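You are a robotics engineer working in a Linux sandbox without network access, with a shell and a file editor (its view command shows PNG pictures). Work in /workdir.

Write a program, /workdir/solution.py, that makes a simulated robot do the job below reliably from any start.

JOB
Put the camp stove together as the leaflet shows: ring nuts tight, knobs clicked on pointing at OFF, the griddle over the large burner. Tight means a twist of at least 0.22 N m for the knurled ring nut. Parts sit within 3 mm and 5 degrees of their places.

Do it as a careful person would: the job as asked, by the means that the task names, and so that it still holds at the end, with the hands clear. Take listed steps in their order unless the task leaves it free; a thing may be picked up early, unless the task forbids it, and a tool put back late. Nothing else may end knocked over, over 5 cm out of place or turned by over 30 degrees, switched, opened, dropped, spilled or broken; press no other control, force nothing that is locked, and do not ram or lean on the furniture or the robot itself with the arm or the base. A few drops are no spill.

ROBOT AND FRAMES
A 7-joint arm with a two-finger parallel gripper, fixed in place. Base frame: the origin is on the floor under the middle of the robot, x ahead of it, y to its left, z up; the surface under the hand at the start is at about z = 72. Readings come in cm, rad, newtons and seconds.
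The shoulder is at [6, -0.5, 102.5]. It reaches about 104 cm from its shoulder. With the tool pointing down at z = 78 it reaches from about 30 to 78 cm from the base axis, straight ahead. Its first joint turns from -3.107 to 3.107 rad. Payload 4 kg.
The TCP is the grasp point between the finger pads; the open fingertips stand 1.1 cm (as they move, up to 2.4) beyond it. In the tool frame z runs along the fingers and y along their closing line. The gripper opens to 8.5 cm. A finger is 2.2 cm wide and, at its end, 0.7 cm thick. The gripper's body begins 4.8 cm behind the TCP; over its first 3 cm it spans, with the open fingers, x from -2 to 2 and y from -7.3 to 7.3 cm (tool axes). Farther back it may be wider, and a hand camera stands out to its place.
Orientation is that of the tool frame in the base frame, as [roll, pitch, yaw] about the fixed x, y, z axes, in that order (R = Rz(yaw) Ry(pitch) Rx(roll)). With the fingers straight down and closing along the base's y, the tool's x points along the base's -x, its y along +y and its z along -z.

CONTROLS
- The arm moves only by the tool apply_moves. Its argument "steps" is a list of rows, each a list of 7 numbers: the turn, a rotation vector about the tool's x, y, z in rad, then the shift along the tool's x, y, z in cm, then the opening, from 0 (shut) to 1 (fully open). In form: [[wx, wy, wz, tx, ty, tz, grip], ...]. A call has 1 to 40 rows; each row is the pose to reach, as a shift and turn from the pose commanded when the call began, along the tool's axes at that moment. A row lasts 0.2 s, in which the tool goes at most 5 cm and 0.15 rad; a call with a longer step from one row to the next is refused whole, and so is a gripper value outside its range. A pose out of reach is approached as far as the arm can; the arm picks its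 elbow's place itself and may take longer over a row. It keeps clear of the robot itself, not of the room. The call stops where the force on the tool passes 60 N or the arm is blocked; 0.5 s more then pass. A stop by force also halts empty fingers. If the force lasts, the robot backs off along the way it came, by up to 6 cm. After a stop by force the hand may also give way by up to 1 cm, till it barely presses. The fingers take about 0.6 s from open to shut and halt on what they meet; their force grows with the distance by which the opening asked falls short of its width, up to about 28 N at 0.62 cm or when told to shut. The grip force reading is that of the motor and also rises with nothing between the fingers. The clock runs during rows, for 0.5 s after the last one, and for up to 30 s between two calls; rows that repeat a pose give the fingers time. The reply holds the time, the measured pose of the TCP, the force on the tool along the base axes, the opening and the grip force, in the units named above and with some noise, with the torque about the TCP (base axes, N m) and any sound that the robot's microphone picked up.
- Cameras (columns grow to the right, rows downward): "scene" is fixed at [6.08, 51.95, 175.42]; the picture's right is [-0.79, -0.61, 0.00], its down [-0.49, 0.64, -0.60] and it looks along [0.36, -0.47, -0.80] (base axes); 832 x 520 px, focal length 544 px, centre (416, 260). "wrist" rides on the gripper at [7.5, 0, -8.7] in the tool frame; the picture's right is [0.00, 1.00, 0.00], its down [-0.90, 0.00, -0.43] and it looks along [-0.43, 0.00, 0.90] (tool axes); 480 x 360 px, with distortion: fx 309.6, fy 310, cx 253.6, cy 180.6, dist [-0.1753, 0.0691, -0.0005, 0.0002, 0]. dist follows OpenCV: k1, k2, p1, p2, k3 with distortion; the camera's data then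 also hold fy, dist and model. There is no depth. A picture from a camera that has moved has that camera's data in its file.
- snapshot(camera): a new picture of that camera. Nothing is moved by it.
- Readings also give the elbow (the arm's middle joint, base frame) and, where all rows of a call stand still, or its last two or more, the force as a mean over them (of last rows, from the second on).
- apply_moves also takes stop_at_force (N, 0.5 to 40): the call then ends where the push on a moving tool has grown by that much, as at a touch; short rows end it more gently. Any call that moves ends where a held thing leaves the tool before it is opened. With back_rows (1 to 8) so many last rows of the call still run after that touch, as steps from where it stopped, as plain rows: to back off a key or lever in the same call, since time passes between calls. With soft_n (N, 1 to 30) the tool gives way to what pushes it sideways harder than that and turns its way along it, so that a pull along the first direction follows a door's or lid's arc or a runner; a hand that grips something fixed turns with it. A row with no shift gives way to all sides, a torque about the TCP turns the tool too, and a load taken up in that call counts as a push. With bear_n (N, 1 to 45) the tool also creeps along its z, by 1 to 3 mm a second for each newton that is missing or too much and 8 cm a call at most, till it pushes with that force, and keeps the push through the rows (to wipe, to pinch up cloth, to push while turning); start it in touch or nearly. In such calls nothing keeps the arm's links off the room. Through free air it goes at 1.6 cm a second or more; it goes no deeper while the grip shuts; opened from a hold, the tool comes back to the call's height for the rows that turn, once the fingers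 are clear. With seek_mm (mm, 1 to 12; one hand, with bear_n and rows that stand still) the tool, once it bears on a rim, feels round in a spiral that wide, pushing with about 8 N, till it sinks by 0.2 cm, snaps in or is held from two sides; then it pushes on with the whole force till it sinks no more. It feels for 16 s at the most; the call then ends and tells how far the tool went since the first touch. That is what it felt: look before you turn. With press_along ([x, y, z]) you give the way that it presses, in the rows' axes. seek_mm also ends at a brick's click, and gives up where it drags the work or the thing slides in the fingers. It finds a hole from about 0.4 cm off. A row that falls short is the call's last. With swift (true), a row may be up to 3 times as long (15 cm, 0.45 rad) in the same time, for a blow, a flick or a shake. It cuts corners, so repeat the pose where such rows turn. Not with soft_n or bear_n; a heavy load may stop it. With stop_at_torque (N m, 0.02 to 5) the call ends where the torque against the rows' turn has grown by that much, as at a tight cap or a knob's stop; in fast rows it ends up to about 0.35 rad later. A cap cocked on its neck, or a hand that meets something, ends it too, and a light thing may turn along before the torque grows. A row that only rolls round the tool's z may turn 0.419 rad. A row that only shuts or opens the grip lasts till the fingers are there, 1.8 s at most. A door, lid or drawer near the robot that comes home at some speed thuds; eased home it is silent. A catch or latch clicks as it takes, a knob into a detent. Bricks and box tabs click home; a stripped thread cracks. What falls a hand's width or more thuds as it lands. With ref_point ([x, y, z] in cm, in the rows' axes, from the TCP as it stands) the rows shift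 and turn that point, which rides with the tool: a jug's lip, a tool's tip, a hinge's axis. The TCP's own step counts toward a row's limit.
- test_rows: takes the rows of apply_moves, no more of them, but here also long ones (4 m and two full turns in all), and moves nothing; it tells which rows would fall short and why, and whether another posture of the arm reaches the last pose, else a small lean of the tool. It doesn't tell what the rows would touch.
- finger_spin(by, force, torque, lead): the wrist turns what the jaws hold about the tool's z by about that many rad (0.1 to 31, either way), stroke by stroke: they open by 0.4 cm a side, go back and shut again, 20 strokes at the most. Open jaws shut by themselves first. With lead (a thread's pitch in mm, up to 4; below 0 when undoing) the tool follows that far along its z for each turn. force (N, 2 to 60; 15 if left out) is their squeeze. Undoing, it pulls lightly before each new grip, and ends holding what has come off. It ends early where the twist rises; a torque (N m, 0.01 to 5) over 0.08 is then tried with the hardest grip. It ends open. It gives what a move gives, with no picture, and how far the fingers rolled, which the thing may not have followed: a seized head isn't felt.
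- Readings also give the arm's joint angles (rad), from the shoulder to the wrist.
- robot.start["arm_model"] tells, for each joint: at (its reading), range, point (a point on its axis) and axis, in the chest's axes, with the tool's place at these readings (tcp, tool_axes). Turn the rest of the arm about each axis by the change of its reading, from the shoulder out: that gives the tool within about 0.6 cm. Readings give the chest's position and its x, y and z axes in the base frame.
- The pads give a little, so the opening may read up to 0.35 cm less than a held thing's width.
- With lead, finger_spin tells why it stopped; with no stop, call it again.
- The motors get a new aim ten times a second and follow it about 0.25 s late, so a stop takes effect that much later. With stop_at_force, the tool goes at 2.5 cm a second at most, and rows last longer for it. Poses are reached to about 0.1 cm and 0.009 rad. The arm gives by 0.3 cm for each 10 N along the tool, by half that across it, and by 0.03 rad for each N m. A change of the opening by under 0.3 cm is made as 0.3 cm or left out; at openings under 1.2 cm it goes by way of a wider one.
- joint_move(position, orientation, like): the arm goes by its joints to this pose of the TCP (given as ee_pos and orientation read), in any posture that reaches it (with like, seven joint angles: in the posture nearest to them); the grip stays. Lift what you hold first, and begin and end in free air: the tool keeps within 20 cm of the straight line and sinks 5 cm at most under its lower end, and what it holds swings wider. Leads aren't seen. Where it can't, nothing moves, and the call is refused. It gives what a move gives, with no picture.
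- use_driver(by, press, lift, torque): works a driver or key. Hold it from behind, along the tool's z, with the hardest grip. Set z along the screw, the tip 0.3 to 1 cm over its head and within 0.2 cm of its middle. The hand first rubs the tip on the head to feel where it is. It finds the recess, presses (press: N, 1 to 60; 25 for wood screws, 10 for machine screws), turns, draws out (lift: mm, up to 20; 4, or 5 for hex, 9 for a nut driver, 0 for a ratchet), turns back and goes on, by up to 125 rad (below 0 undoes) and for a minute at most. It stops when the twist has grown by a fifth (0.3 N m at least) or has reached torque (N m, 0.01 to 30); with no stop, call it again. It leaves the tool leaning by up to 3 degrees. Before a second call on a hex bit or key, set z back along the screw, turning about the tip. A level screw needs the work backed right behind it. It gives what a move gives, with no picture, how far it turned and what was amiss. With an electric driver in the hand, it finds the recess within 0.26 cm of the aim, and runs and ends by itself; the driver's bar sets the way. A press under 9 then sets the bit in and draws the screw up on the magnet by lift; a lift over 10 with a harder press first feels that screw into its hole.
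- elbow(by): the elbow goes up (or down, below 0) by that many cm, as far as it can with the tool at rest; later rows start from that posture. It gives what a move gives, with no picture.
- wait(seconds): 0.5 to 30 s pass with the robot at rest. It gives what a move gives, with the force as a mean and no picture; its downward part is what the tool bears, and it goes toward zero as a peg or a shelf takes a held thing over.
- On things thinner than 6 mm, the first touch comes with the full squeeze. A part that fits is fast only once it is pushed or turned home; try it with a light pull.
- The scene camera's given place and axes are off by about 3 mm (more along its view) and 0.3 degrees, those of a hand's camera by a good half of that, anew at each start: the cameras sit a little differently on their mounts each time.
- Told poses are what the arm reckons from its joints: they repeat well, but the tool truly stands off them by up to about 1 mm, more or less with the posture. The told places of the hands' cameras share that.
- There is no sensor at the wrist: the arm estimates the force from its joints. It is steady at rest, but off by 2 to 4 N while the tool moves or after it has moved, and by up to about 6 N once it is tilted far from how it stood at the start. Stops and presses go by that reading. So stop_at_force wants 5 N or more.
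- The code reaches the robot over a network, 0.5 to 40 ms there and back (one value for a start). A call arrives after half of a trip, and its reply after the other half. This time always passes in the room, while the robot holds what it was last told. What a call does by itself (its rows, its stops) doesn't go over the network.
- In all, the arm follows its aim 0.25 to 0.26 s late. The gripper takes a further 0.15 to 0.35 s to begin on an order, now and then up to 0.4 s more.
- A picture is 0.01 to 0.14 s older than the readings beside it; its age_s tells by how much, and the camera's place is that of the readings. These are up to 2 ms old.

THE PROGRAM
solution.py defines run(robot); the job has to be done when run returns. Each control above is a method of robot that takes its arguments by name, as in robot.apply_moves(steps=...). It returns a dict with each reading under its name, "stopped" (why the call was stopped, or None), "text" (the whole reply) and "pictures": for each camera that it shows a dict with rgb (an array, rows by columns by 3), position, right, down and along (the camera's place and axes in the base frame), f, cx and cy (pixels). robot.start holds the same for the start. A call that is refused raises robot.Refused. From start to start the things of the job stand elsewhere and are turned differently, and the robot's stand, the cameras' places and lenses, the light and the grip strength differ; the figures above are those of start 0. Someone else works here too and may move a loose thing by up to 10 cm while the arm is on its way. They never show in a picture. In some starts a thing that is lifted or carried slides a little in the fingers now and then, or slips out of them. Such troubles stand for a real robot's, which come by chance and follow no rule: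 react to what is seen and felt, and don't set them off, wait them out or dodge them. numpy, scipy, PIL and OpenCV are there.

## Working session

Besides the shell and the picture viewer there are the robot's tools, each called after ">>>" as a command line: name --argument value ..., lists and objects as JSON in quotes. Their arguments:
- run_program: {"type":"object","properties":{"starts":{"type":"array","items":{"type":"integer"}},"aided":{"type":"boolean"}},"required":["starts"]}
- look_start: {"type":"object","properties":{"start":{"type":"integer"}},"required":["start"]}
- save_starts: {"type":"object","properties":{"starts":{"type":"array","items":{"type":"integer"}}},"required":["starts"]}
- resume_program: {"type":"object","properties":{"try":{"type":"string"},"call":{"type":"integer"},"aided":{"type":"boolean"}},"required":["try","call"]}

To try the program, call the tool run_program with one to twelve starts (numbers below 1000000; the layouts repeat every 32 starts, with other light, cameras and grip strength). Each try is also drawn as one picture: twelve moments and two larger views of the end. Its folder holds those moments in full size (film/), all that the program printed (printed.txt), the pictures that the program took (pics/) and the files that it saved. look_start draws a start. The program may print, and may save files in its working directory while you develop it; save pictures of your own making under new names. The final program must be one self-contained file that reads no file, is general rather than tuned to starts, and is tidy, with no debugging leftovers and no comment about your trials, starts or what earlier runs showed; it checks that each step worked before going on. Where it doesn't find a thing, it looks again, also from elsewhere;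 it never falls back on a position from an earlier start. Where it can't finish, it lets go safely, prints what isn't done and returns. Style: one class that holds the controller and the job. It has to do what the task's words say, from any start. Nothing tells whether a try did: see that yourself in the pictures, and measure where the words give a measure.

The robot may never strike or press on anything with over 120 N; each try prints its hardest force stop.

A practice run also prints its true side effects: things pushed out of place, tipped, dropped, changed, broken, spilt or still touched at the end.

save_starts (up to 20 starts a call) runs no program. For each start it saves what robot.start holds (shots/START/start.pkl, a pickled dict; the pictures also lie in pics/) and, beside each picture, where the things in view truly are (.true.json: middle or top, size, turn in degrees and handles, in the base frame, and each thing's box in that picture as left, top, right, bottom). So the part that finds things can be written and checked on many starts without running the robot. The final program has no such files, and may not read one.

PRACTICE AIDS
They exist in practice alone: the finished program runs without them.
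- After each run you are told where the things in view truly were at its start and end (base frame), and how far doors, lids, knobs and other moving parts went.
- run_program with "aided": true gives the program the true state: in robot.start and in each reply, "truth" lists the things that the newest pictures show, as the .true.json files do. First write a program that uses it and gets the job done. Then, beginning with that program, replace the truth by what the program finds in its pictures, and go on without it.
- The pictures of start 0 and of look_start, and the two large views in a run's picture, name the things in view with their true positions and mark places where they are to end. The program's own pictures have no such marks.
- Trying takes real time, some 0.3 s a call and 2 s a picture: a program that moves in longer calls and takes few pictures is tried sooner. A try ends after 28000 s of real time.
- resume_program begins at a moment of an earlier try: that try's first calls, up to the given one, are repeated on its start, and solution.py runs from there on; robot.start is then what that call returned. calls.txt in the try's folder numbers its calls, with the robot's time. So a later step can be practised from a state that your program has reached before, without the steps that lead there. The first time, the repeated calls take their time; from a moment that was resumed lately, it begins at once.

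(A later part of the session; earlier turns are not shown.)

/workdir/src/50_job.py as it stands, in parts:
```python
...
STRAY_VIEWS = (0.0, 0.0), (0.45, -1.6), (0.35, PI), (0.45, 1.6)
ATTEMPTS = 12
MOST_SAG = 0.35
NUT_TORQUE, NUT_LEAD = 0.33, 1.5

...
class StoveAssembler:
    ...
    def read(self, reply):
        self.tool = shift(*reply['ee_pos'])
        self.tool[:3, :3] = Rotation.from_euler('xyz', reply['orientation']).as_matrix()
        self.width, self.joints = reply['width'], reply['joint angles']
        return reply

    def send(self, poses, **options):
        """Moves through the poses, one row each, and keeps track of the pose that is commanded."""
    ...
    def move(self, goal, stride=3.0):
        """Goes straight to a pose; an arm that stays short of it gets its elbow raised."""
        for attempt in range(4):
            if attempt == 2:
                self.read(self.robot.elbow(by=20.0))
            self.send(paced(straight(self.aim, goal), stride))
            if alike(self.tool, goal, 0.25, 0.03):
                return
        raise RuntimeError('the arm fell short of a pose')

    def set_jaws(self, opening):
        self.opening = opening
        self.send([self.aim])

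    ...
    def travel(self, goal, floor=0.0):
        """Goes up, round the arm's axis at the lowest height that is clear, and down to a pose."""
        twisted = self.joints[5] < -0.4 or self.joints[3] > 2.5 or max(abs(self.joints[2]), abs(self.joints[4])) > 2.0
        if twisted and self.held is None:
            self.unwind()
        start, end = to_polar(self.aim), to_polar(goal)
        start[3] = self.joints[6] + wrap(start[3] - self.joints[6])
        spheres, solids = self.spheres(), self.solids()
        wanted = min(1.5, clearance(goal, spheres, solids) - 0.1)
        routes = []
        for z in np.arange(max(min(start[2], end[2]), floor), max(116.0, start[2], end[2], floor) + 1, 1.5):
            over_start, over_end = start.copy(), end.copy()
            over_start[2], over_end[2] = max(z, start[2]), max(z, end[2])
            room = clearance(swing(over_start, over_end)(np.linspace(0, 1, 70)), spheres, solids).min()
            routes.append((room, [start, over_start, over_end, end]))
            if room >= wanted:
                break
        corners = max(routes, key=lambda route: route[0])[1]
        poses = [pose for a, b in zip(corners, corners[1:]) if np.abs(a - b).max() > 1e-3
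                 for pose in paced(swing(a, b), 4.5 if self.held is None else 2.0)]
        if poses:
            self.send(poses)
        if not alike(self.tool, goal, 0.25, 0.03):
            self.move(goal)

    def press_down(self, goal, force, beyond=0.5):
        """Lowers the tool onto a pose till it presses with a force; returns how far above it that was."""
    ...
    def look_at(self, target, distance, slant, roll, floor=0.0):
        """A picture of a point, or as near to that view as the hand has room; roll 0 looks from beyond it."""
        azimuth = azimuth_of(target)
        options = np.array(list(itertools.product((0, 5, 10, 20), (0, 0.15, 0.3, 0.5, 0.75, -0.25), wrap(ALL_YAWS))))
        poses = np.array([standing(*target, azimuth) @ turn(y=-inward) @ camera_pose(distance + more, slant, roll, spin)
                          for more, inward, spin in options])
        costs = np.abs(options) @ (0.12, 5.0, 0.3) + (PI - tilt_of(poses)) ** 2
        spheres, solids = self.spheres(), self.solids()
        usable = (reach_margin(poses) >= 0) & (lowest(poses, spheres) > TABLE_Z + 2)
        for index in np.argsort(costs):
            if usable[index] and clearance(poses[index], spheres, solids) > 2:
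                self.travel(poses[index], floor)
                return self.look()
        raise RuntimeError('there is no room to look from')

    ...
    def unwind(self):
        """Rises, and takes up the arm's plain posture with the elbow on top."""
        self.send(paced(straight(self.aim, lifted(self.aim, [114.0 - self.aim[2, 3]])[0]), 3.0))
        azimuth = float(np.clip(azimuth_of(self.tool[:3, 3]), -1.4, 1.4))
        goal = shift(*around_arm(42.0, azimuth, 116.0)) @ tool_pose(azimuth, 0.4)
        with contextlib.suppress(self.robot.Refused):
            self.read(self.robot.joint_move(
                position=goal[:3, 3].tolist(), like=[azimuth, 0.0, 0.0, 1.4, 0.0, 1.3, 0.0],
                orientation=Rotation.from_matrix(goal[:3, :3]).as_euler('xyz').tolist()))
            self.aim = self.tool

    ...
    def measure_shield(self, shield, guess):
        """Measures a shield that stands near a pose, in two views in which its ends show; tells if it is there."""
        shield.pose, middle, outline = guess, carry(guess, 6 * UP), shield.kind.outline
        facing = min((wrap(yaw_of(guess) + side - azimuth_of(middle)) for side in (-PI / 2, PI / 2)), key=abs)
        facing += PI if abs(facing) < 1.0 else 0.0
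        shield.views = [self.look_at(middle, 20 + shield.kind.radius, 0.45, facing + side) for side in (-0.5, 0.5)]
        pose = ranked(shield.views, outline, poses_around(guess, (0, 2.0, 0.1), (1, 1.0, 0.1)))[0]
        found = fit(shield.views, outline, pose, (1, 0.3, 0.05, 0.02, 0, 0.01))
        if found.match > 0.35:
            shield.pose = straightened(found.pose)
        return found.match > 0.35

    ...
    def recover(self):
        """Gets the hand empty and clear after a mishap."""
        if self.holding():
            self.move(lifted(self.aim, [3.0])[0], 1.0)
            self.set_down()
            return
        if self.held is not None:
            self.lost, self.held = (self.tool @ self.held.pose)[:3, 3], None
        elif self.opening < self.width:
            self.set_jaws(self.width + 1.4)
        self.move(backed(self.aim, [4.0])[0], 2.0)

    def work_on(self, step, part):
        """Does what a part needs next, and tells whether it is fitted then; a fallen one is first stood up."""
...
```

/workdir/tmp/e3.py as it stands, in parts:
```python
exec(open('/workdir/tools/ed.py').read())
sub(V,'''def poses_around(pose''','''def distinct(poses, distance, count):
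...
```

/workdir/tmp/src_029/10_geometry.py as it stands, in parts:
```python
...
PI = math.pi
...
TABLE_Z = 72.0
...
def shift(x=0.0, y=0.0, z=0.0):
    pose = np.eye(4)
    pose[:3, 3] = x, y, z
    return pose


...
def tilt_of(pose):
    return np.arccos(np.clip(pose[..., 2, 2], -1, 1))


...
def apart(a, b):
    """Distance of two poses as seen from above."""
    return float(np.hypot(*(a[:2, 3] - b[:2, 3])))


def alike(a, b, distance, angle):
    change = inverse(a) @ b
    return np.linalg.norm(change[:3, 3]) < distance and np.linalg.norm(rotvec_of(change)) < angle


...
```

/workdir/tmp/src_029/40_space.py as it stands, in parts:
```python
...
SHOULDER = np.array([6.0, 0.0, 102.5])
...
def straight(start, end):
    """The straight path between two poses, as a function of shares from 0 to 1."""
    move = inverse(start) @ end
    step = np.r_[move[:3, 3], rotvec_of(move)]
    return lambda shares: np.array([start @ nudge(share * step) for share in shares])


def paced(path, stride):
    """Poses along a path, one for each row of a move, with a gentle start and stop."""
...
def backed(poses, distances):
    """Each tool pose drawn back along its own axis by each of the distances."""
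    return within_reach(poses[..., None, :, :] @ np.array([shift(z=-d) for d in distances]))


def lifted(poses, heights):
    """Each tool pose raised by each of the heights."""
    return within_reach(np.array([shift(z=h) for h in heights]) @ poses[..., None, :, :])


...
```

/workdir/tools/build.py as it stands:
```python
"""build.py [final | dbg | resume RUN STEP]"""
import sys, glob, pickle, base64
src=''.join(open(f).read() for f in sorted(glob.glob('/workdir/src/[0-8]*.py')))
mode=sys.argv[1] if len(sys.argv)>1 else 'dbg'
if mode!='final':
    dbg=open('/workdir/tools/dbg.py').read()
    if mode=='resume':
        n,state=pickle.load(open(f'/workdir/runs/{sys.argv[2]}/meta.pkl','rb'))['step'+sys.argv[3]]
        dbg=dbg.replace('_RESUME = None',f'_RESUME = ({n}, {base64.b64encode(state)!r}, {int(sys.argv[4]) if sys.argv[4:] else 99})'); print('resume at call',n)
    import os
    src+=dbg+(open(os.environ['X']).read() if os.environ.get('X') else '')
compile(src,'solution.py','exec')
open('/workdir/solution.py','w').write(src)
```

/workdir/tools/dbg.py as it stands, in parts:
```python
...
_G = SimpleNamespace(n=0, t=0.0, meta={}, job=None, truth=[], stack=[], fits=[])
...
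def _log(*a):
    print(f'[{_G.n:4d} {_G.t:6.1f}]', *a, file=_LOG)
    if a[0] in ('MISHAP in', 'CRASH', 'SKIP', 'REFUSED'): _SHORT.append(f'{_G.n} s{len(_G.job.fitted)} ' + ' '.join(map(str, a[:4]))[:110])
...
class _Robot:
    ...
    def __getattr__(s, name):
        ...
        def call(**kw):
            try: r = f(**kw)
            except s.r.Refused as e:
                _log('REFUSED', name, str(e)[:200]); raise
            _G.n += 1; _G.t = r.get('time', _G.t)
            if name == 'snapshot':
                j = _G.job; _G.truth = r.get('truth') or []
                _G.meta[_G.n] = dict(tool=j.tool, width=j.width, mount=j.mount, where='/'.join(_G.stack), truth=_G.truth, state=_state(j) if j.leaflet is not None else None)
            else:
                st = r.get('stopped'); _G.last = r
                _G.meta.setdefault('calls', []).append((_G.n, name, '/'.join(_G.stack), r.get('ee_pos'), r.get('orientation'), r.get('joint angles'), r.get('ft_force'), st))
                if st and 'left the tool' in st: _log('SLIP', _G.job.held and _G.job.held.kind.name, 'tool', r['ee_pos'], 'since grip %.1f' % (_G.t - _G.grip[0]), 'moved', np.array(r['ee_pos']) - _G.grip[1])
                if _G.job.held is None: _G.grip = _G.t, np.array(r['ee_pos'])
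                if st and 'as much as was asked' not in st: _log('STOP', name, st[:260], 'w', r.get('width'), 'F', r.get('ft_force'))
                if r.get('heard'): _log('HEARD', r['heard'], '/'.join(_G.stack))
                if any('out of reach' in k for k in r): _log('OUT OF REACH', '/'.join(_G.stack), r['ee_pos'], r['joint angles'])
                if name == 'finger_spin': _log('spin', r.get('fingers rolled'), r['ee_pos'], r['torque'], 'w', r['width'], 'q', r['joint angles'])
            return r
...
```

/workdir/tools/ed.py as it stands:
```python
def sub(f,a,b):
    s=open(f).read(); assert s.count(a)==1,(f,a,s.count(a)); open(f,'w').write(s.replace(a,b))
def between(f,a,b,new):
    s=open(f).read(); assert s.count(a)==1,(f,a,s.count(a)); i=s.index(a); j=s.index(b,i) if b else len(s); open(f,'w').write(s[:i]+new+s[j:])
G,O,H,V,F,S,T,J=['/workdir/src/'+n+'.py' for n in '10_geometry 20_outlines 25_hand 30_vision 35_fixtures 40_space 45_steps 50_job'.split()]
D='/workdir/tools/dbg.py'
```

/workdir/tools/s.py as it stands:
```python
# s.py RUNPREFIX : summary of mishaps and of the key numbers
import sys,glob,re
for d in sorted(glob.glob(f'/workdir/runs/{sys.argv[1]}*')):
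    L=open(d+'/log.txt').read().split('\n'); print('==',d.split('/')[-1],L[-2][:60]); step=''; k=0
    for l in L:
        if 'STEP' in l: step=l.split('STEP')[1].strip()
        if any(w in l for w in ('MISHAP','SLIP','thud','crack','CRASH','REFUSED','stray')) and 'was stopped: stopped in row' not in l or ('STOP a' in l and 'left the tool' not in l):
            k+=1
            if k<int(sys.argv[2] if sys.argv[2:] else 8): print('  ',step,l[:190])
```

```bash
cd /workdir && cat > /tmp/e.py <<'E'
exec(open('/workdir/tools/ed.py').read())
sub(J,'''        if poses:
            self.send(poses)
        if not alike(self.tool, goal, 0.25, 0.03):
''','''        if poses:
            self.send(poses)
        if abs(self.joints[2]) > 0.7:
            self.raise_elbow()
        if not alike(self.tool, goal, 0.25, 0.03):
''')
sub(J,'''            if attempt == 2:
                self.read(self.robot.elbow(by=20.0))
''','''            if attempt == 2:
                self.raise_elbow()
''')
sub(J,'''    def set_jaws(self, opening):''','''    def raise_elbow(self):
        """The elbow drifts aside in wide turns of the hand, and the arm then reaches less."""
        self.read(self.robot.elbow(by=20.0))

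    def set_jaws(self, opening):''')
sub(J,'''        costs = np.abs(options) @ (0.12, 5.0, 0.3) + (PI - tilt_of(poses)) ** 2
''','''        cramped = np.maximum(30 - np.linalg.norm(poses[:, :2, 3] - SHOULDER[:2], axis=1), 0)
        costs = np.abs(options) @ (0.12, 5.0, 0.3) + (PI - tilt_of(poses)) ** 2 + 0.03 * cramped ** 2
''')
sub(J,'''        facing += PI if abs(facing) < 1.0 else 0.0
''','''        facing += PI if abs(facing) < 1.0 and apart(guess, shift(*SHOULDER)) > 40 else 0.0
''')
sub(J,'''        self.send(paced(straight(self.aim, lifted(self.aim, [114.0 - self.aim[2, 3]])[0]), 3.0))
''','''        try:
            self.send(paced(straight(self.aim, lifted(self.aim, [114.0 - self.aim[2, 3]])[0]), 3.0))
        except RuntimeError:
            if self.tool[2, 3] < CLEAR_Z:
                raise
''')
sub(J,'''        self.move(backed(self.aim, [4.0])[0], 2.0)

    def work_on''','''        if self.tool[2, 3] < CLEAR_Z:
            self.move(backed(self.aim, [4.0])[0], 2.0)

    def work_on''')
sub(J,'ATTEMPTS = 12\n','ATTEMPTS = 12\nCLEAR_Z = TABLE_Z + 28.0\n')
sub(D,"if name == 'finger_spin':","if name in ('elbow', 'joint_move'): _log('  ' + name, _G.meta['calls'][-2:][0][5], r['joint angles'], np.array(r['ee_pos']) - _G.meta['calls'][-2:][0][3])\n                if name == 'finger_spin':")
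E
python3 /tmp/e.py && python3 tools/build.py dbg
```

```text
(no output)
```

>>> run_program --starts '[2041,2004,2035,2047,2020,156,148]' --aided true

```text
start 2041: the program ran to its end; ended at 1120 s after 447 calls; force stops 0; side effects: none; picture: runs/033_start2041/film.png
truly, at the start (base frame, cm): camp stove body middle [34.5, 42.5, 75.9], turned -42.0 degrees; drip bowl middle [62.0, 40.9, 72.7], turned -49.0 degrees; large burner cup middle [59.2, 26.3, 73.2], turned -87.0 degrees; large flame ring middle [50.6, 19.0, 72.7], turned -9.0 degrees; large burner top middle [2.2, 51.0, 72.6], turned -48.0 degrees; pan support middle [33.1, 76.4, 75.3], turned -7.0 degrees; drip bowl middle [71.7, 31.4, 72.7], turned 47.0 degrees; small burner cup middle [48.4, 9.2, 73.2], turned -59.0 degrees; small flame ring middle [64.3, 20.7, 72.7], turned -39.0 degrees; small burner top middle [74.0, 18.6, 72.6], turned 19.0 degrees; pan support middle [16.6, 81.8, 75.3], turned -129.0 degrees; short wind shield middle [41.5, 59.9, 78.0], turned -29.0 degrees; short wind shield middle [54.4, 52.7, 78.0], turned -29.0 degrees; long wind shield middle [50.0, 60.0, 78.0], turned -29.0 degrees; pitta griddle middle [17.5, 60.6, 73.8], turned -35.0 degrees; knurled ring nut middle [41.7, 14.8, 72.5], turned 40.0 degrees
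truly, at the end (base frame, cm): camp stove body middle [34.5, 42.5, 75.9], turned -42.0 degrees; drip bowl middle [29.8, 48.1, 77.7], turned -75.0 degrees; large burner cup middle [29.7, 48.1, 79.8], turned -69.0 degrees; pan support middle [29.8, 48.0, 80.3], turned 49.0 degrees; drip bowl middle [40.5, 38.5, 77.7], turned 65.0 degrees; small burner top middle [40.5, 38.5, 82.0], turned 49.0 degrees; pan support middle [40.4, 38.5, 80.3], turned 138.0 degrees; short wind shield middle [24.9, 53.0, 82.0], turned 48.0 degrees; short wind shield middle [45.8, 34.2, 82.0], turned 48.0 degrees; long wind shield middle [40.0, 48.5, 82.0], turned -42.0 degrees; pitta griddle middle [29.7, 48.0, 84.7], turned -42.0 degrees; control knob middle [26.0, 39.0, 78.4], turned -42.0 degrees; knurled ring nut middle [29.8, 48.0, 77.8], turned -7.0 degrees; control knob middle [32.0, 33.7, 78.4], turned -42.0 degrees; slotted shield stand middle [48.8, 57.9, 73.4], turned -29.0 degrees
190 s7 MISHAP in pick : a move was stopped: stopped in row 5: the held thing left the tool; the commanded pose is now
fitted 18, 1 notes

start 2004: the program ran to its end; ended at 1157 s after 513 calls; force stops 0; side effects: none; picture: runs/033_start2004/film.png
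truly, at the start (base frame, cm): camp stove body middle [38.0, -3.5, 75.9], turned 86.0 degrees; drip bowl middle [59.6, -28.0, 72.7], turned -73.0 degrees; large burner cup middle [42.8, -57.5, 73.2], turned 9.0 degrees; large flame ring middle [36.2, -38.3, 72.7], turned 6.0 degrees; large burner top middle [44.8, 35.4, 72.6], turned -88.0 degrees; pan support middle [57.0, 18.5, 75.3], turned -90.0 degrees; drip bowl middle [56.9, -51.9, 72.7], turned 105.0 degrees; small burner cup middle [44.8, -34.9, 73.2], turned -76.0 degrees; small flame ring middle [33.7, -30.5, 72.7], turned -110.0 degrees; small burner top middle [33.9, -49.4, 72.6], turned -44.0 degrees; pan support middle [57.3, 34.7, 75.3], turned -120.0 degrees; short wind shield middle [60.0, 3.3, 78.0], turned -65.0 degrees; short wind shield middle [66.3, -10.1, 78.0], turned -65.0 degrees; long wind shield middle [66.9, -1.6, 78.0], turned -65.0 degrees; pitta griddle middle [40.5, 21.0, 73.8], turned -89.0 degrees; knurled ring nut middle [37.1, -24.1, 72.5], turned 26.0 degrees
truly, at the end (base frame, cm): camp stove body middle [37.9, -3.5, 75.9], turned 86.0 degrees; drip bowl middle [37.4, 3.6, 77.7], turned -46.0 degrees; pan support middle [37.4, 3.6, 80.3], turned -94.0 degrees; drip bowl middle [36.5, -10.6, 77.7], turned 100.0 degrees; small burner cup middle [37.5, 3.7, 79.8], turned -119.0 degrees; small flame ring middle [37.6, 3.7, 81.2], turned -53.0 degrees; small burner top middle [37.6, 3.7, 82.0], turned 28.0 degrees; pan support middle [36.6, -10.6, 80.3], turned 176.0 degrees; short wind shield middle [35.6, -17.4, 82.0], turned -4.0 degrees; short wind shield middle [37.6, 10.5, 82.0], turned -4.0 degrees; long wind shield middle [29.8, -2.9, 82.0], turned -94.0 degrees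; pitta griddle middle [36.6, -10.7, 84.7], turned 86.0 degrees; knurled ring nut middle [37.4, 3.7, 77.8], turned 84.0 degrees; control knob middle [45.8, -8.1, 78.4], turned 86.0 degrees; control knob middle [46.4, -0.1, 78.4], turned 86.0 degrees
212 s5 MISHAP in put_on/lower : the small burner cup does not go home
fitted 18, 1 notes

start 2035: the program ran to its end; ended at 1075 s after 435 calls; force stops 0; side effects: none; picture: runs/033_start2035/film.png
truly, at the start (base frame, cm): camp stove body middle [59.6, 10.0, 75.9], turned -89.0 degrees; drip bowl middle [88.0, 13.7, 72.7], turned -69.0 degrees; large burner cup middle [43.5, 11.8, 73.2], turned -37.0 degrees; large flame ring middle [48.1, -17.5, 72.7], turned 23.0 degrees; large burner top middle [50.1, 58.2, 72.6], turned -154.0 degrees; pan support middle [84.7, 33.7, 75.3], turned -101.0 degrees; drip bowl middle [75.4, -24.5, 72.7], turned -15.0 degrees; small burner cup middle [60.2, -17.9, 73.2], turned -75.0 degrees; small flame ring middle [66.0, -24.0, 72.7], turned -90.0 degrees; small burner top middle [49.7, -26.0, 72.6], turned -165.0 degrees; pan support middle [73.4, 53.7, 75.3], turned 101.0 degrees; short wind shield middle [74.2, 10.5, 78.0], turned -90.0 degrees; short wind shield middle [74.1, -4.3, 78.0], turned -90.0 degrees; long wind shield middle [78.4, 3.1, 78.0], turned -90.0 degrees; pitta griddle middle [57.9, 34.7, 73.8], turned 15.0 degrees; knurled ring nut middle [45.0, -4.2, 72.5], turned -107.0 degrees
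truly, at the end (base frame, cm): camp stove body middle [59.6, 10.0, 75.9], turned -89.0 degrees; drip bowl middle [60.7, 2.8, 77.7], turned -102.0 degrees; large burner cup middle [60.5, 17.3, 79.8], turned -21.0 degrees; pan support middle [60.6, 2.8, 80.3], turned -179.0 degrees; drip bowl middle [60.5, 17.3, 77.7], turned 15.0 degrees; small burner top middle [60.7, 2.9, 82.0], turned -129.0 degrees; pan support middle [60.4, 17.3, 80.3], turned 1.0 degrees; short wind shield middle [60.8, 24.3, 82.0], turned 1.0 degrees; short wind shield middle [61.1, -3.8, 82.0], turned 1.0 degrees; long wind shield middle [67.6, 10.1, 82.0], turned -89.0 degrees; pitta griddle middle [60.4, 17.3, 84.7], turned 91.0 degrees; control knob middle [51.3, 13.9, 78.4], turned -89.0 degrees; knurled ring nut middle [60.5, 17.2, 77.8], turned -29.0 degrees; control knob middle [51.4, 5.9, 78.4], turned -89.0 degrees; slotted shield stand middle [76.3, 3.1, 73.4], turned -90.0 degrees
112 s3 MISHAP in pick/confirm : the ring nut is not where it was
fitted 18, 1 notes

start 2047: the program ran to its end; ended at 1068 s after 437 calls; force stops 0; side effects: none; picture: runs/033_start2047/film.png
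truly, at the start (base frame, cm): camp stove body middle [44.6, 0.0, 75.9], turned -90.0 degrees; drip bowl middle [63.9, -23.7, 72.7], turned 28.0 degrees; large burner cup middle [29.8, -18.2, 73.2], turned 92.0 degrees; large flame ring middle [30.7, -34.8, 72.7], turned -110.0 degrees; large burner top middle [36.6, 49.6, 72.6], turned -66.0 degrees; pan support middle [74.9, 30.1, 75.3], turned 16.0 degrees; drip bowl middle [55.5, -42.0, 72.7], turned 3.0 degrees; small burner cup middle [33.8, -46.8, 73.2], turned -91.0 degrees; small flame ring middle [47.1, -30.9, 72.7], turned -40.0 degrees; small burner top middle [40.3, -31.5, 72.6], turned 6.0 degrees; pan support middle [55.5, 39.2, 75.3], turned 107.0 degrees; short wind shield middle [63.5, 10.1, 78.0], turned -94.0 degrees; short wind shield middle [62.4, -4.6, 78.0], turned -94.0 degrees; long wind shield middle [67.1, 2.5, 78.0], turned -94.0 degrees; pitta griddle middle [38.5, 30.7, 73.8], turned 94.0 degrees; knurled ring nut middle [28.7, -24.6, 72.5], turned -7.0 degrees
truly, at the end (base frame, cm): camp stove body middle [44.6, 0.0, 75.9], turned -90.0 degrees; drip bowl middle [45.7, -7.1, 77.7], turned -47.0 degrees; pan support middle [45.6, 7.2, 80.3], turned 0.0 degrees; drip bowl middle [45.6, 7.3, 77.7], turned 48.0 degrees; small flame ring middle [45.7, -7.2, 81.2], turned -9.0 degrees; small burner top middle [45.6, -7.2, 82.0], turned 37.0 degrees; pan support middle [45.7, -7.2, 80.3], turned 90.0 degrees; short wind shield middle [46.1, 14.0, 82.0], turned 0.0 degrees; short wind shield middle [46.1, -14.2, 82.0], turned 0.0 degrees; long wind shield middle [52.8, 0.1, 82.0], turned -90.0 degrees; pitta griddle middle [45.5, 7.3, 84.7], turned 90.0 degrees; control knob middle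 [36.4, 4.0, 78.4], turned -90.0 degrees; knurled ring nut middle [45.6, 7.2, 77.8], turned -80.0 degrees; control knob middle [36.4, -4.0, 78.4], turned -90.0 degrees; slotted shield stand middle [65.7, 2.5, 73.4], turned -94.0 degrees
fitted 18, 0 notes

start 2020: the program ran to its end; ended at 1098 s after 450 calls; force stops 0; side effects: none; picture: runs/033_start2020/film.png
truly, at the start (base frame, cm): camp stove body middle [42.1, 42.1, 75.9], turned -45.0 degrees; drip bowl middle [75.9, 1.3, 72.7], turned 97.0 degrees; large burner cup middle [36.3, 27.4, 73.2], turned 140.0 degrees; large flame ring middle [55.6, 9.7, 72.7], turned -115.0 degrees; large burner top middle [12.2, 71.9, 72.6], turned 90.0 degrees; pan support middle [56.9, 67.3, 75.3], turned -128.0 degrees; drip bowl middle [81.8, 20.8, 72.7], turned 5.0 degrees; small burner cup middle [67.7, 43.0, 73.2], turned -79.0 degrees; small flame ring middle [57.6, 20.7, 72.7], turned -70.0 degrees; small burner top middle [66.7, 34.6, 72.6], turned 146.0 degrees; pan support middle [48.3, 81.1, 75.3], turned 85.0 degrees; short wind shield middle [46.1, 59.1, 78.0], turned -45.0 degrees; short wind shield middle [56.6, 48.7, 78.0], turned -45.0 degrees; long wind shield middle [54.3, 56.9, 78.0], turned -45.0 degrees; pitta griddle middle [26.7, 65.9, 73.8], turned 62.0 degrees; knurled ring nut middle [49.5, 19.6, 72.5], turned 78.0 degrees
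truly, at the end (base frame, cm): camp stove body middle [42.2, 42.1, 75.9], turned -45.0 degrees; drip bowl middle [37.8, 47.9, 77.7], turned 143.0 degrees; pan support middle [37.8, 48.0, 80.3], turned -136.0 degrees; drip bowl middle [47.9, 37.8, 77.7], turned 19.0 degrees; small burner cup middle [48.0, 37.8, 79.8], turned -102.0 degrees; small burner top middle [48.0, 37.7, 82.0], turned 161.0 degrees; pan support middle [48.0, 37.7, 80.3], turned 135.0 degrees; short wind shield middle [33.3, 53.1, 82.0], turned 45.0 degrees; short wind shield middle [53.1, 33.3, 82.0], turned 45.0 degrees; long wind shield middle [47.9, 47.9, 82.0], turned -45.0 degrees; pitta griddle middle [37.8, 48.0, 84.7], turned 135.0 degrees; control knob middle [33.5, 39.2, 78.4], turned -45.0 degrees; knurled ring nut middle [48.0, 37.8, 77.8], turned 61.0 degrees; control knob middle [39.2, 33.5, 78.4], turned -45.0 degrees; slotted shield stand middle [53.0, 55.5, 73.4], turned -44.0 degrees
1 s0 REFUSED joint_move it found no way there; nothing moved
89 s2 MISHAP in pick : a move was stopped: stopped in row 5: the held thing left the tool; the commanded pose is now
fitted 18, 2 notes

start 156: the program ran to its end; ended at 1985 s after 873 calls; force stops 0; side effects: none; picture: runs/033_start156/film.png
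truly, at the start (base frame, cm): camp stove body middle [35.6, -19.5, 75.9], turned -137.0 degrees; drip bowl middle [9.5, -64.1, 72.7], turned -52.0 degrees; large burner cup middle [13.0, -36.6, 73.2], turned 158.0 degrees; large flame ring middle [19.7, -47.6, 72.7], turned -136.0 degrees; large burner top middle [72.2, 0.5, 72.6], turned -138.0 degrees; pan support middle [64.0, -16.6, 75.3], turned -135.0 degrees; drip bowl middle [22.3, -69.2, 72.7], turned -120.0 degrees; small burner cup middle [32.2, -53.9, 73.2], turned -141.0 degrees; small flame ring middle [28.3, -60.4, 72.7], turned -138.0 degrees; small burner top middle [-1.5, -42.4, 72.6], turned 131.0 degrees; pan support middle [81.8, -18.7, 75.3], turned -121.0 degrees; short wind shield middle [52.5, -27.2, 78.0], turned -108.0 degrees; short wind shield middle [48.0, -41.3, 78.0], turned -108.0 degrees; long wind shield middle [54.2, -35.6, 78.0], turned -108.0 degrees; pitta griddle middle [51.6, 0.8, 73.8], turned -135.0 degrees; knurled ring nut middle [13.7, -27.3, 72.5], turned -123.0 degrees
truly, at the end (base frame, cm): camp stove body middle [35.6, -19.5, 75.9], turned -137.0 degrees; drip bowl middle [31.0, -25.2, 77.7], turned -9.0 degrees; large burner cup middle [41.6, -15.3, 79.8], turned -116.0 degrees; large flame ring middle [41.6, -15.4, 81.2], turned -87.0 degrees; large burner top middle [41.6, -15.3, 82.0], turned -155.0 degrees; pan support middle [31.1, -25.1, 80.3], turned -137.0 degrees; drip bowl middle [41.7, -15.5, 77.7], turned -62.0 degrees; small burner cup middle [31.0, -25.2, 79.8], turned -110.0 degrees; small flame ring middle [31.0, -25.3, 81.2], turned -111.0 degrees; small burner top middle [31.1, -25.3, 82.0], turned -54.0 degrees; pan support middle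 [41.7, -15.4, 80.3], turned -137.0 degrees; short wind shield middle [52.5, -27.2, 78.0], turned -108.0 degrees; short wind shield middle [48.0, -41.3, 78.0], turned -108.0 degrees; long wind shield middle [54.2, -35.6, 78.0], turned -108.0 degrees; pitta griddle middle [51.0, 1.1, 73.8], turned -138.0 degrees; knurled ring nut middle [31.0, -25.1, 77.8], turned -79.0 degrees
Stopped, because the knob does not go home. Not fitted: knob, griddle, short wind shield, short wind shield, long wind shield
92 s2 MISHAP in put_on : a move was stopped: stopped in row 6: the held thing left the tool; the commanded pose is n
122 s2 MISHAP in pick : a move was stopped: stopped in row 5: the held thing left the tool; the commanded pose is now
298 s9 MISHAP in put_on : a move was stopped: stopped in row 12: the held thing left the tool; the commanded pose is 
325 s9 MISHAP in pick : the fingers did not close on the small burner top
408 s10 MISHAP in put_on : a move was stopped: stopped in row 5: the held thing left the tool; the commanded pose is n
fitted 13, 20 notes

start 148: the program ran to its end; ended at 1037 s after 428 calls; force stops 0; side effects: none; picture: runs/033_start148/film.png
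truly, at the start (base frame, cm): camp stove body middle [38.0, -3.5, 75.9], turned 86.0 degrees; drip bowl middle [59.6, -28.0, 72.7], turned -73.0 degrees; large burner cup middle [42.8, -57.5, 73.2], turned 9.0 degrees; large flame ring middle [36.2, -38.3, 72.7], turned 6.0 degrees; large burner top middle [44.8, 35.4, 72.6], turned -88.0 degrees; pan support middle [57.0, 18.5, 75.3], turned -90.0 degrees; drip bowl middle [56.9, -51.9, 72.7], turned 105.0 degrees; small burner cup middle [44.8, -34.9, 73.2], turned -76.0 degrees; small flame ring middle [33.7, -30.5, 72.7], turned -110.0 degrees; small burner top middle [33.9, -49.4, 72.6], turned -44.0 degrees; pan support middle [57.3, 34.7, 75.3], turned -120.0 degrees; short wind shield middle [60.0, 3.3, 78.0], turned -65.0 degrees; short wind shield middle [66.3, -10.1, 78.0], turned -65.0 degrees; long wind shield middle [66.9, -1.6, 78.0], turned -65.0 degrees; pitta griddle middle [40.5, 21.0, 73.8], turned -89.0 degrees; knurled ring nut middle [37.1, -24.1, 72.5], turned 26.0 degrees
truly, at the end (base frame, cm): camp stove body middle [38.0, -3.5, 75.9], turned 86.0 degrees; drip bowl middle [37.6, 3.7, 77.7], turned -31.0 degrees; pan support middle [37.6, 3.8, 80.3], turned -94.0 degrees; drip bowl middle [36.4, -10.7, 77.7], turned 86.0 degrees; small burner cup middle [37.5, 3.7, 79.8], turned -27.0 degrees; small flame ring middle [37.4, 3.8, 81.2], turned -54.0 degrees; small burner top middle [37.3, 3.8, 82.0], turned 28.0 degrees; pan support middle [36.5, -10.6, 80.3], turned 177.0 degrees; short wind shield middle [35.6, -17.2, 82.0], turned -4.0 degrees; short wind shield middle [37.5, 10.5, 82.0], turned -4.0 degrees; long wind shield middle [29.8, -2.9, 82.0], turned -94.0 degrees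; pitta griddle middle [36.5, -10.7, 84.7], turned 86.0 degrees; knurled ring nut middle [37.5, 3.7, 77.8], turned 82.0 degrees; control knob middle [45.9, -8.1, 78.4], turned 85.0 degrees; control knob middle [46.5, -0.1, 78.4], turned 87.0 degrees
fitted 18, 0 notes
```

```bash
cd /workdir; python3 tools/s.py 033 40 | cut -c1-230 | grep -v "stray hunt" ; grep -n "STEP 13" -A70 runs/033_start156/log.txt | cut -c1-230 | head -90
```

```text
== 033_start148 [ 428 1037.1] END fitted 18 cpu 67
== 033_start156 [ 873 1984.9] END fitted 13 cpu 267
   2 ring nut [  92  192.7] SLIP ring nut tool [23.89, -37.44, 82.34] since grip 3.3 moved [0.03 0.03 7.73]
   2 ring nut [  97  202.2] OUT OF REACH find/find_stray/look_at [18.88, -39.68, 92.35] [-0.939, 0.405, 0.445, 1.808, -0.211, 0.974, -1.248]
   2 ring nut [ 100  210.4] OUT OF REACH find/find_stray/look_at [19.4, -33.97, 92.29] [-1.95, 0.375, -0.545, 1.997, -0.276, 0.853, 2.66]
   2 ring nut [ 105  226.3] OUT OF REACH find/find_stray/look_at [26.4, -35.2, 81.33] [-0.438, 0.6, 0.384, 2.124, 0.565, 0.431, -1.92]
   2 ring nut [ 110  241.9] OUT OF REACH find/find_stray/look_at [21.65, -37.37, 81.32] [-1.557, 0.613, -0.108, 2.011, -0.592, 0.639, 3.019]
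   2 ring nut [ 122  261.0] SLIP ring nut tool [24.69, -37.78, 76.64] since grip 1.7 moved [-0.05 -0.05  1.97]
   2 ring nut [ 125  267.3] OUT OF REACH find/find_stray/look_at [23.34, -35.11, 92.94] [-0.461, 0.126, 0.735, 2.314, -0.377, 0.307, 0.393]
   2 ring nut [ 128  272.7] OUT OF REACH find/find_stray/look_at [19.64, -40.14, 92.34] [-0.819, 0.442, 0.602, 1.787, -0.29, 1.004, -1.178]
   2 ring nut [ 131  280.6] OUT OF REACH find/find_stray/look_at [20.04, -34.44, 92.29] [-1.944, 0.391, -0.567, 1.977, -0.253, 0.85, 2.627]
   2 ring nut [ 136  296.2] OUT OF REACH find/find_stray/look_at [26.41, -35.38, 81.34] [-0.403, 0.611, 0.442, 2.119, 0.478, 0.421, -1.831]
   2 ring nut [ 141  311.5] OUT OF REACH find/find_stray/look_at [21.68, -37.55, 81.28] [-1.58, 0.616, -0.145, 2.002, -0.548, 0.628, 2.969]
   9 small burner top [ 298  874.5] SLIP small burner top tool [15.84, -37.58, 83.68] since grip 4.2 moved [17.29  4.8   8.93]
   9 small burner top [ 305  890.1] OUT OF REACH find/find_stray/look_at [12.1, -33.3, 92.23] [-2.178, 0.321, -0.534, 2.073, -0.316, 0.841, 2.73]
   9 small burner top [ 310  907.5] OUT OF REACH find/find_stray/look_at [12.69, -39.91, 81.3] [-0.812, 0.597, 0.363, 2.129, 0.588, 0.436, -1.941]
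   9 small burner top [ 315  923.2] OUT OF REACH find/find_stray/look_at [7.48, -40.4, 81.32] [-1.955, 0.616, -0.157, 2.012, -0.553, 0.623, 2.99]
   9 small burner top [ 325  940.3] MISHAP in pick : the fingers did not close on the small burner top | []
   9 small burner top [ 330  952.6] OUT OF REACH find/find_stray/look_at [4.72, -42.09, 92.32] [-1.197, 0.431, 0.571, 1.796, -0.276, 0.995, -1.19]
   9 small burner top [ 333  961.5] OUT OF REACH find/find_stray/look_at [7.15, -36.88, 92.3] [-1.89, 0.326, -0.016, 2.004, -0.503, 0.927, 2.894]
   9 small burner top [ 338  979.0] OUT OF REACH find/find_stray/look_at [6.53, -39.86, 81.39] [-0.915, 0.597, 0.421, 2.147, 0.538, 0.419, -1.895]
   9 small burner top [ 343  994.3] OUT OF REACH find/find_stray/look_at [1.3, -39.45, 81.36] [-2.213, 0.625, -0.3, 2.025, -0.417, 0.581, 2.864]
   9 small burner top [ 361 1030.2] OUT OF REACH find/find_stray/look_at [16.31, -48.4, 83.49] [-1.574, 1.325, -0.29, 0.55, -0.044, 2.056, -0.433]
   9 small burner top [ 367 1045.8] OUT OF REACH find/find_stray/look_at [13.97, -38.18, 92.29] [-2.075, 0.419, -0.529, 1.929, -0.257, 0.862, 2.616]
   9 small burner top [ 372 1063.0] OUT OF REACH find/find_stray/look_at [19.76, -41.76, 81.61] [-0.738, 0.627, 0.297, 2.012, 0.571, 0.51, -1.887]
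   9 small burner top [ 377 1078.2] OUT OF REACH find/find_stray/look_at [14.72, -43.0, 81.57] [-1.843, 0.67, -0.274, 1.894, -0.393, 0.649, 2.794]
   10 pan support [ 408 1122.3] SLIP pan support tool [80.86, -14.91, 87.59] since grip 3.4 moved [ 0.02 -0.12  7.22]
   10 pan support [ 415 1133.0] OUT OF REACH find/find_stray/look_at [76.89, -14.8, 92.1] [0.049, 1.058, 0.223, 0.635, 0.279, 1.339, -2.155]
   13 knob [ 491 1267.1] SLIP knob tool [63.56, 9.6, 89.13] since grip 4.6 moved [-0.68 -1.82 14.05]
== 033_start2004 [ 513 1156.9] END fitted 18 cpu 87
   5 small burner cup [ 212  656.5] MISHAP in put_on/lower : the small burner cup does not go home | ['m0.65 s0.77 [-35.18  15.84  78.61] [-0.5 -0.6 56.1]', 'm0.63 s0.75 [-27.24  15.81  82.13] [ 7.5 10.1 55.8]']
   5 small burner cup [ 230  707.8] OUT OF REACH find/find_stray/look_at [53.96, -2.14, 82.62] [0.195, 0.677, 0.386, 1.707, -0.337, 0.822, -1.279]
   5 small burner cup [ 233  718.2] OUT OF REACH find/find_stray/look_at [52.27, -3.53, 82.17] [-0.492, 0.682, -0.227, 1.813, -0.403, 0.702, 2.768]
== 033_start2020 [ 449 1098.4] END fitted 18 cpu 77
    [   1    1.7] REFUSED joint_move it found no way there; nothing moved
   2 ring nut [  89  150.7] SLIP ring nut tool [49.74, 19.66, 76.6] since grip 1.6 moved [0.06 0.   1.94]
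   2 ring nut [  94  161.6] OUT OF REACH find/find_stray/look_at [52.04, 14.6, 92.38] [0.471, 0.525, 0.262, 1.574, -0.154, 1.059, -1.347]
   2 ring nut [  97  171.1] OUT OF REACH find/find_stray/look_at [46.35, 15.22, 92.28] [0.059, 0.436, -0.023, 1.817, -0.475, 0.969, 2.793]
   2 ring nut [ 102  188.0] OUT OF REACH find/find_stray/look_at [47.4, 21.41, 81.48] [1.056, 0.677, 0.428, 1.941, 0.37, 0.496, -1.672]
   2 ring nut [ 107  203.1] OUT OF REACH find/find_stray/look_at [49.37, 16.62, 81.4] [-0.084, 0.707, -0.276, 1.813, -0.36, 0.675, 2.738]
== 033_start2035 [ 435 1075.0] END fitted 18 cpu 71
   3 ring nut [ 112  380.0] MISHAP in pick/confirm : the ring nut is not where it was | ['m0.10 s1.00 [-0.01 -0.03  0.  ] [0. 0. 0.]', 'm0.11 s1.00 [ 0.03 -0.05  0.  ] [0. 0. 0.]']
== 033_start2041 [ 447 1120.1] END fitted 18 cpu 77
   7 small flame ring [ 190  686.5] SLIP small flame ring tool [64.23, 20.67, 76.87] since grip 1.6 moved [0.05 0.   1.99]
   7 small flame ring [ 197  698.0] OUT OF REACH find/find_stray/look_at [59.27, 21.2, 92.5] [0.744, 0.761, 0.4, 1.211, 0.045, 1.22, -2.527]
   7 small flame ring [ 200  706.7] OUT OF REACH find/find_stray/look_at [62.15, 25.83, 92.36] [0.346, 0.85, -0.202, 0.963, 0.159, 1.34, 1.419]
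   7 small flame ring [ 207  727.5] OUT OF REACH find/find_stray/look_at [62.29, 22.53, 81.85] [0.644, 0.941, 0.225, 1.176, 0.15, 1.066, -2.644]
   7 small flame ring [ 210  737.8] OUT OF REACH find/find_stray/look_at [63.53, 22.0, 82.11] [0.243, 0.951, -0.271, 1.115, 0.248, 1.105, 1.429]
== 033_start2047 [ 437 1068.2] END fitted 18 cpu 69
271:[ 481 1252.2] STEP 13 knob
272-[ 481 1252.2]   plan r60 az11 roll-0.73 lean[-0. -0.] room 5.00 cpu 0.2
273-[ 483 1256.3]   confirm m0.80 s1.00 [0.2 0.3 0. ] [0.  0.  0.7] 
274-[ 483 1256.3]   plan r60 az11 roll-0.72 lean[-0.  0.] room 5.00 cpu 0.2
275-[ 485 1258.5]   confirm m0.78 s1.00 [ 0.07 -0.07  0.  ] [ 0.   0.  -0.3] 
276-[ 490 1264.0]   picked w 3.0 [0.78, 0.83] vs plan [-0.04  0.15 -0.03] [ 0.  -0.2  0.7] free [ 0.02 -0.01 -0.08] [ 0.8  0.4 -0. ]
277-[ 491 1267.1] SLIP knob tool [63.56, 9.6, 89.13] since grip 4.6 moved [-0.68 -1.82 14.05]
278-[ 491 1267.1] STOP apply_moves stopped in row 12: the held thing left the tool; the commanded pose is now the measured one w 2.09 F [1.1, 0.8, 0.3]
279-[ 491 1267.1] HEARD thud put_on
280-[ 491 1267.1] MISHAP in put_on : a move was stopped: stopped in row 12: the held thing left the tool; the commanded pose is now the measured one | []
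281-[ 491 1267.1]    last stopped in row 12: the held thing left the tool; the commanded pose is now the measured one F [1.1, 0.8, 0.3] T [-0.03, 0.22, 0.1] w 2.09 miss [29.31 35.15 -0.79] [ -0.3   0.3 113.7] q [0.126, 0.777, -0.0
282-[ 498 1283.4] OUT OF REACH find/find_stray/look_at [59.07, 6.09, 92.24] [-0.326, 0.665, -0.358, 1.454, -0.213, 1.037, 2.477]
283-[ 498 1283.4]   elbow [-0.632, 0.86, -1.004, 1.436, 0.351, 1.063, 2.04] [-0.326, 0.665, -0.358, 1.454, -0.213, 1.037, 2.477] [ 0.    0.02 -0.03]
284-[ 501 1285.6]   stray hunt knob m0.57 t96 [55.39 -6.51 73.26] 
285-[ 505 1301.0] OUT OF REACH find/find_stray/look_at [55.22, -7.69, 82.56] [-0.038, 0.693, 0.195, 1.634, -0.176, 0.834, -1.424]
286-[ 505 1301.0]   elbow [0.419, 0.901, 1.026, 1.651, -0.853, 1.105, -0.874] [-0.038, 0.693, 0.195, 1.634, -0.176, 0.834, -1.424] [0.   0.02 0.04]
287-[ 510 1314.8] OUT OF REACH find/find_stray/look_at [55.51, -5.36, 82.62] [-0.079, 0.689, 0.049, 1.63, -0.038, 0.826, 1.611]
288-[ 510 1314.8]   elbow [-0.529, 0.824, -0.717, 1.607, 0.634, 0.958, 1.063] [-0.079, 0.689, 0.049, 1.63, -0.038, 0.826, 1.611] [-0.01 -0.03  0.01]
289-[ 511 1314.8]   stray hunt knob m0.50 t96 [55.41 -6.48 73.49] 
290-[ 511 1314.8] MISHAP in pick/plan : there is no way to take the knob | []
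291-[ 511 1314.8]    last None F [1.0, 0.4, 0.6] T [0.0, 0.25, 0.11] w 8.52 miss [-0.01  0.   -0.02] [ 0.1  0.2 -0.1] q [-0.079, 0.689, 0.049, 1.63, -0.038, 0.826, 1.611]
292-[ 513 1322.7] MISHAP in pick/plan : there is no way to take the knob | []
293-[ 513 1322.7]    last None F [-0.1, 1.1, 0.9] T [-0.03, 0.2, -0.03] w 8.52 miss [ 0.02 -0.    0.01] [-0.1  0.1  0. ] q [0.089, 0.407, 0.288, 2.138, -0.634, 0.202, 0.616]
294-[ 523 1337.9] OUT OF REACH find/sweep [50.86, -49.79, 110.86] [-0.707, 0.557, 0.269, 1.005, -0.187, 1.15, 0.106]
295-[ 523 1337.9]   elbow [-0.487, 0.611, 0.752, 1.019, -0.531, 1.213, 0.291] [-0.707, 0.557, 0.269, 1.005, -0.187, 1.15, 0.106] [0.03 0.02 0.  ]
296-[ 528 1342.8]   plan r50 az-8 roll-0.95 lean[-0.  0.] room 1.93 cpu 0.3
297-[ 530 1352.5]   confirm m0.48 s1.00 [-0.03  0.23  0.  ] [  0.    0.  105.7] 
298-[ 530 1352.5]   plan r50 az-7 roll1.93 lean[-0.  0.] room 1.29 cpu 0.3
299-[ 532 1358.6]   confirm m0.41 s1.00 [-0.26 -0.4   0.  ] [  0.    0.  152.8] 
300-[ 532 1358.6]   plan r50 az-8 roll-0.62 lean[-0.  8.] room 1.57 cpu 0.4
301-[ 534 1364.6]   confirm m0.47 s1.00 [ 0.17 -0.57  0.  ] [  -0.    -0.  -154.5] 
302-[ 534 1364.6]   plan r50 az-7 roll1.90 lean[-0. -0.] room 1.15 cpu 0.3
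303-[ 536 1370.1] MISHAP in pick/confirm : the knob is not where it was | ['m0.29 s1.00 [ 0.02 -0.06  0.  ] [ 0.  0. -0.]', 'm0.25 s1.00 [-0.01 -0.02  0.  ] [ 0.  0. -0.]']
304-[ 536 1370.1]    last None F [0.9, -0.6, 1.7] T [0.15, 0.19, 0.02] w 4.63 miss [-0.03  0.02  0.03] [ 0.  -0.  -0.1] q [-0.433, 0.846, -0.496, 1.655, 0.534, 0.778, 1.468]
305-[ 550 1389.6]   plan r50 az-7 roll2.09 lean[-0. -0.] room 1.77 cpu 0.3
306-[ 552 1400.5]   confirm m0.45 s1.00 [-0.41  0.12  0.  ] [0. 0. 0.] 
307-[ 552 1400.5]   plan r50 az-8 roll2.09 lean[-0.  0.] room 2.19 cpu 0.3
308-[ 554 1402.7]   confirm m0.31 s1.00 [-0.14 -0.13  0.  ] [0. 0. 0.] 
309-[ 557 1407.4] SLIP None tool [55.66, -6.9, 75.06] since grip 1.8 moved [-0.08  0.01  0.  ]
310-[ 557 1407.4] STOP apply_moves stopped in row 1: the held thing left the tool; the commanded pose is now the measured one w 2.45 F [-0.3, -0.3, 0.7]
311-[ 557 1407.4] MISHAP in pick : a move was stopped: stopped in row 1: the held thing left the tool; the commanded pose is now the measured one | ['m0.28 s1.00 [ 0.01 -0.03  0.  ] [0. 0. 0.]', 'm0.31 s1.00 [0.01 0.02 0.  ] [0. 0
312-[ 557 1407.4]    last stopped in row 1: the held thing left the tool; the commanded pose is now the measured one F [-0.3, -0.3, 0.7] T [-0.01, 0.01, 0.05] w 2.45 miss [ 0.01 -0.03 -0.01] [-0.1  0.2  0.1] q [-0.457, 0.909, -0.5
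313-[ 565 1426.8] OUT OF REACH find/find_stray/look_at [50.32, -8.76, 92.3] [-0.744, 0.513, -0.401, 1.742, -0.26, 0.929, 2.567]
314-[ 565 1426.8]   elbow [-0.998, 0.623, -0.82, 1.731, 0.056, 0.902, 2.281] [-0.744, 0.513, -0.401, 1.742, -0.26, 0.929, 2.567] [-0.02  0.02  0.  ]
315-[ 568 1429.0]   stray hunt knob m0.52 t96 [55.53 -6.88 73.49] 
316-[ 572 1444.3] OUT OF REACH find/find_stray/look_at [55.34, -8.05, 82.8] [-0.045, 0.691, 0.188, 1.627, -0.162, 0.84, -1.433]
317-[ 572 1444.3]   elbow [0.415, 0.899, 1.026, 1.644, -0.846, 1.107, -0.88] [-0.045, 0.691, 0.188, 1.627, -0.162, 0.84, -1.433] [-0.01 -0.01  0.03]
318-[ 577 1457.8] OUT OF REACH find/find_stray/look_at [55.62, -5.71, 82.81] [-0.119, 0.689, -0.003, 1.621, 0.003, 0.833, 1.576]
319-[ 577 1457.8]   elbow [-0.536, 0.824, -0.719, 1.6, 0.628, 0.963, 1.068] [-0.119, 0.689, -0.003, 1.621, 0.003, 0.833, 1.576] [-0.01 -0.04  0.06]
320-[ 578 1457.8]   stray hunt knob m0.51 t96 [55.52 -6.94 73.49] 
321-[ 578 1457.8] MISHAP in pick/plan : there is no way to take the knob | []
322-[ 578 1457.8]    last None F [1.3, -1.2, 1.2] T [0.25, 0.31, 0.1] w 8.52 miss [ 0.01 -0.03  0.02] [0.1 0.2 0.1] q [-0.119, 0.689, -0.003, 1.621, 0.003, 0.833, 1.576]
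323-[ 580 1465.8] MISHAP in pick/plan : there is no way to take the knob | []
324-[ 580 1465.8]    last None F [-0.8, -0.1, 0.7] T [0.1, 0.06, -0.03] w 8.52 miss [-0.02  0.07 -0.01] [0.  0.1 0.1] q [0.051, 0.403, 0.243, 2.138, -0.588, 0.19, 0.576]
325-[ 590 1480.3] OUT OF REACH find/sweep [50.83, -49.76, 110.89] [-0.541, 0.59, 0.621, 1.012, -0.431, 1.194, 0.237]
326-[ 590 1480.3]   elbow [-0.508, 0.6, 0.703, 1.018, -0.492, 1.208, 0.271] [-0.541, 0.59, 0.621, 1.012, -0.431, 1.194, 0.237] [ 0.07 -0.01 -0.01]
327-[ 595 1486.8] OUT OF REACH find/sweep [-0.98, -66.56, 110.92] [-1.534, 0.559, 0.291, 1.004, -0.202, 1.157, 0.112]
328-[ 595 1486.8]   elbow [-1.316, 0.614, 0.773, 1.021, -0.548, 1.22, 0.304] [-1.534, 0.559, 0.291, 1.004, -0.202, 1.157, 0.112] [-0.02  0.    0.1 ]
329-[ 596 1486.8]   plan r50 az-8 roll-0.81 lean[-0. -0.] room 2.08 cpu 0.3
330-[ 598 1496.6]   confirm m0.44 s1.00 [ 0.01 -0.17  0.  ] [ 0.   0.  68.3] 
331-[ 598 1496.6]   plan r50 az-8 roll-1.19 lean[-0.  0.] room 1.75 cpu 0.3
332-[ 600 1498.8]   confirm m0.75 s1.00 [0.4  0.03 0.  ] [0. 0. 0.] 
333-[ 600 1498.8]   plan r50 az-8 roll-1.18 lean[-0. -0.] room 1.79 cpu 0.3
334-[ 602 1501.1]   confirm m0.32 s1.00 [-0.11  0.    0.  ] [0. 0. 0.] 
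335-[ 605 1505.1] MISHAP in pick : the fingers did not close on the knob | ['m0.28 s1.00 [-0.01 -0.01  0.  ] [0. 0. 0.]', 'm0.22 s1.00 [-0.02 -0.03  0.  ] [0. 0. 0.]']
336-[ 605 1505.1]    last None F [0.5, 0.4, 2.2] T [-0.1, 0.13, 0.04] w 2.16 miss [ 0.06 -0.03 -0.  ] [-0.1 -0.1  0.1] q [-0.086, 0.827, 0.098, 1.662, -0.12, 0.661, -1.08]
337-[ 613 1523.9] OUT OF REACH find/find_stray/look_at [50.03, -8.93, 92.25] [-0.73, 0.504, -0.374, 1.749, -0.276, 0.93, 2.585]
338-[ 613 1523.9]   elbow [-1.103, 0.709, -1.025, 1.733, 0.251, 0.922, 2.105] [-0.73, 0.504, -0.374, 1.749, -0.276, 0.93, 2.585] [-0.02  0.01 -0.02]
339-[ 616 1526.1]   stray hunt knob m0.54 t96 [55.37 -6.64 73.49] 
340-[ 620 1541.4] OUT OF REACH find/find_stray/look_at [55.19, -7.78, 82.83] [0.014, 0.693, 0.278, 1.634, -0.236, 0.848, -1.372]
341-[ 620 1541.4]   elbow [0.424, 0.897, 1.033, 1.651, -0.85, 1.108, -0.876] [0.014, 0.693, 0.278, 1.634, -0.236, 0.848, -1.372] [0.04 0.   0.06]
```

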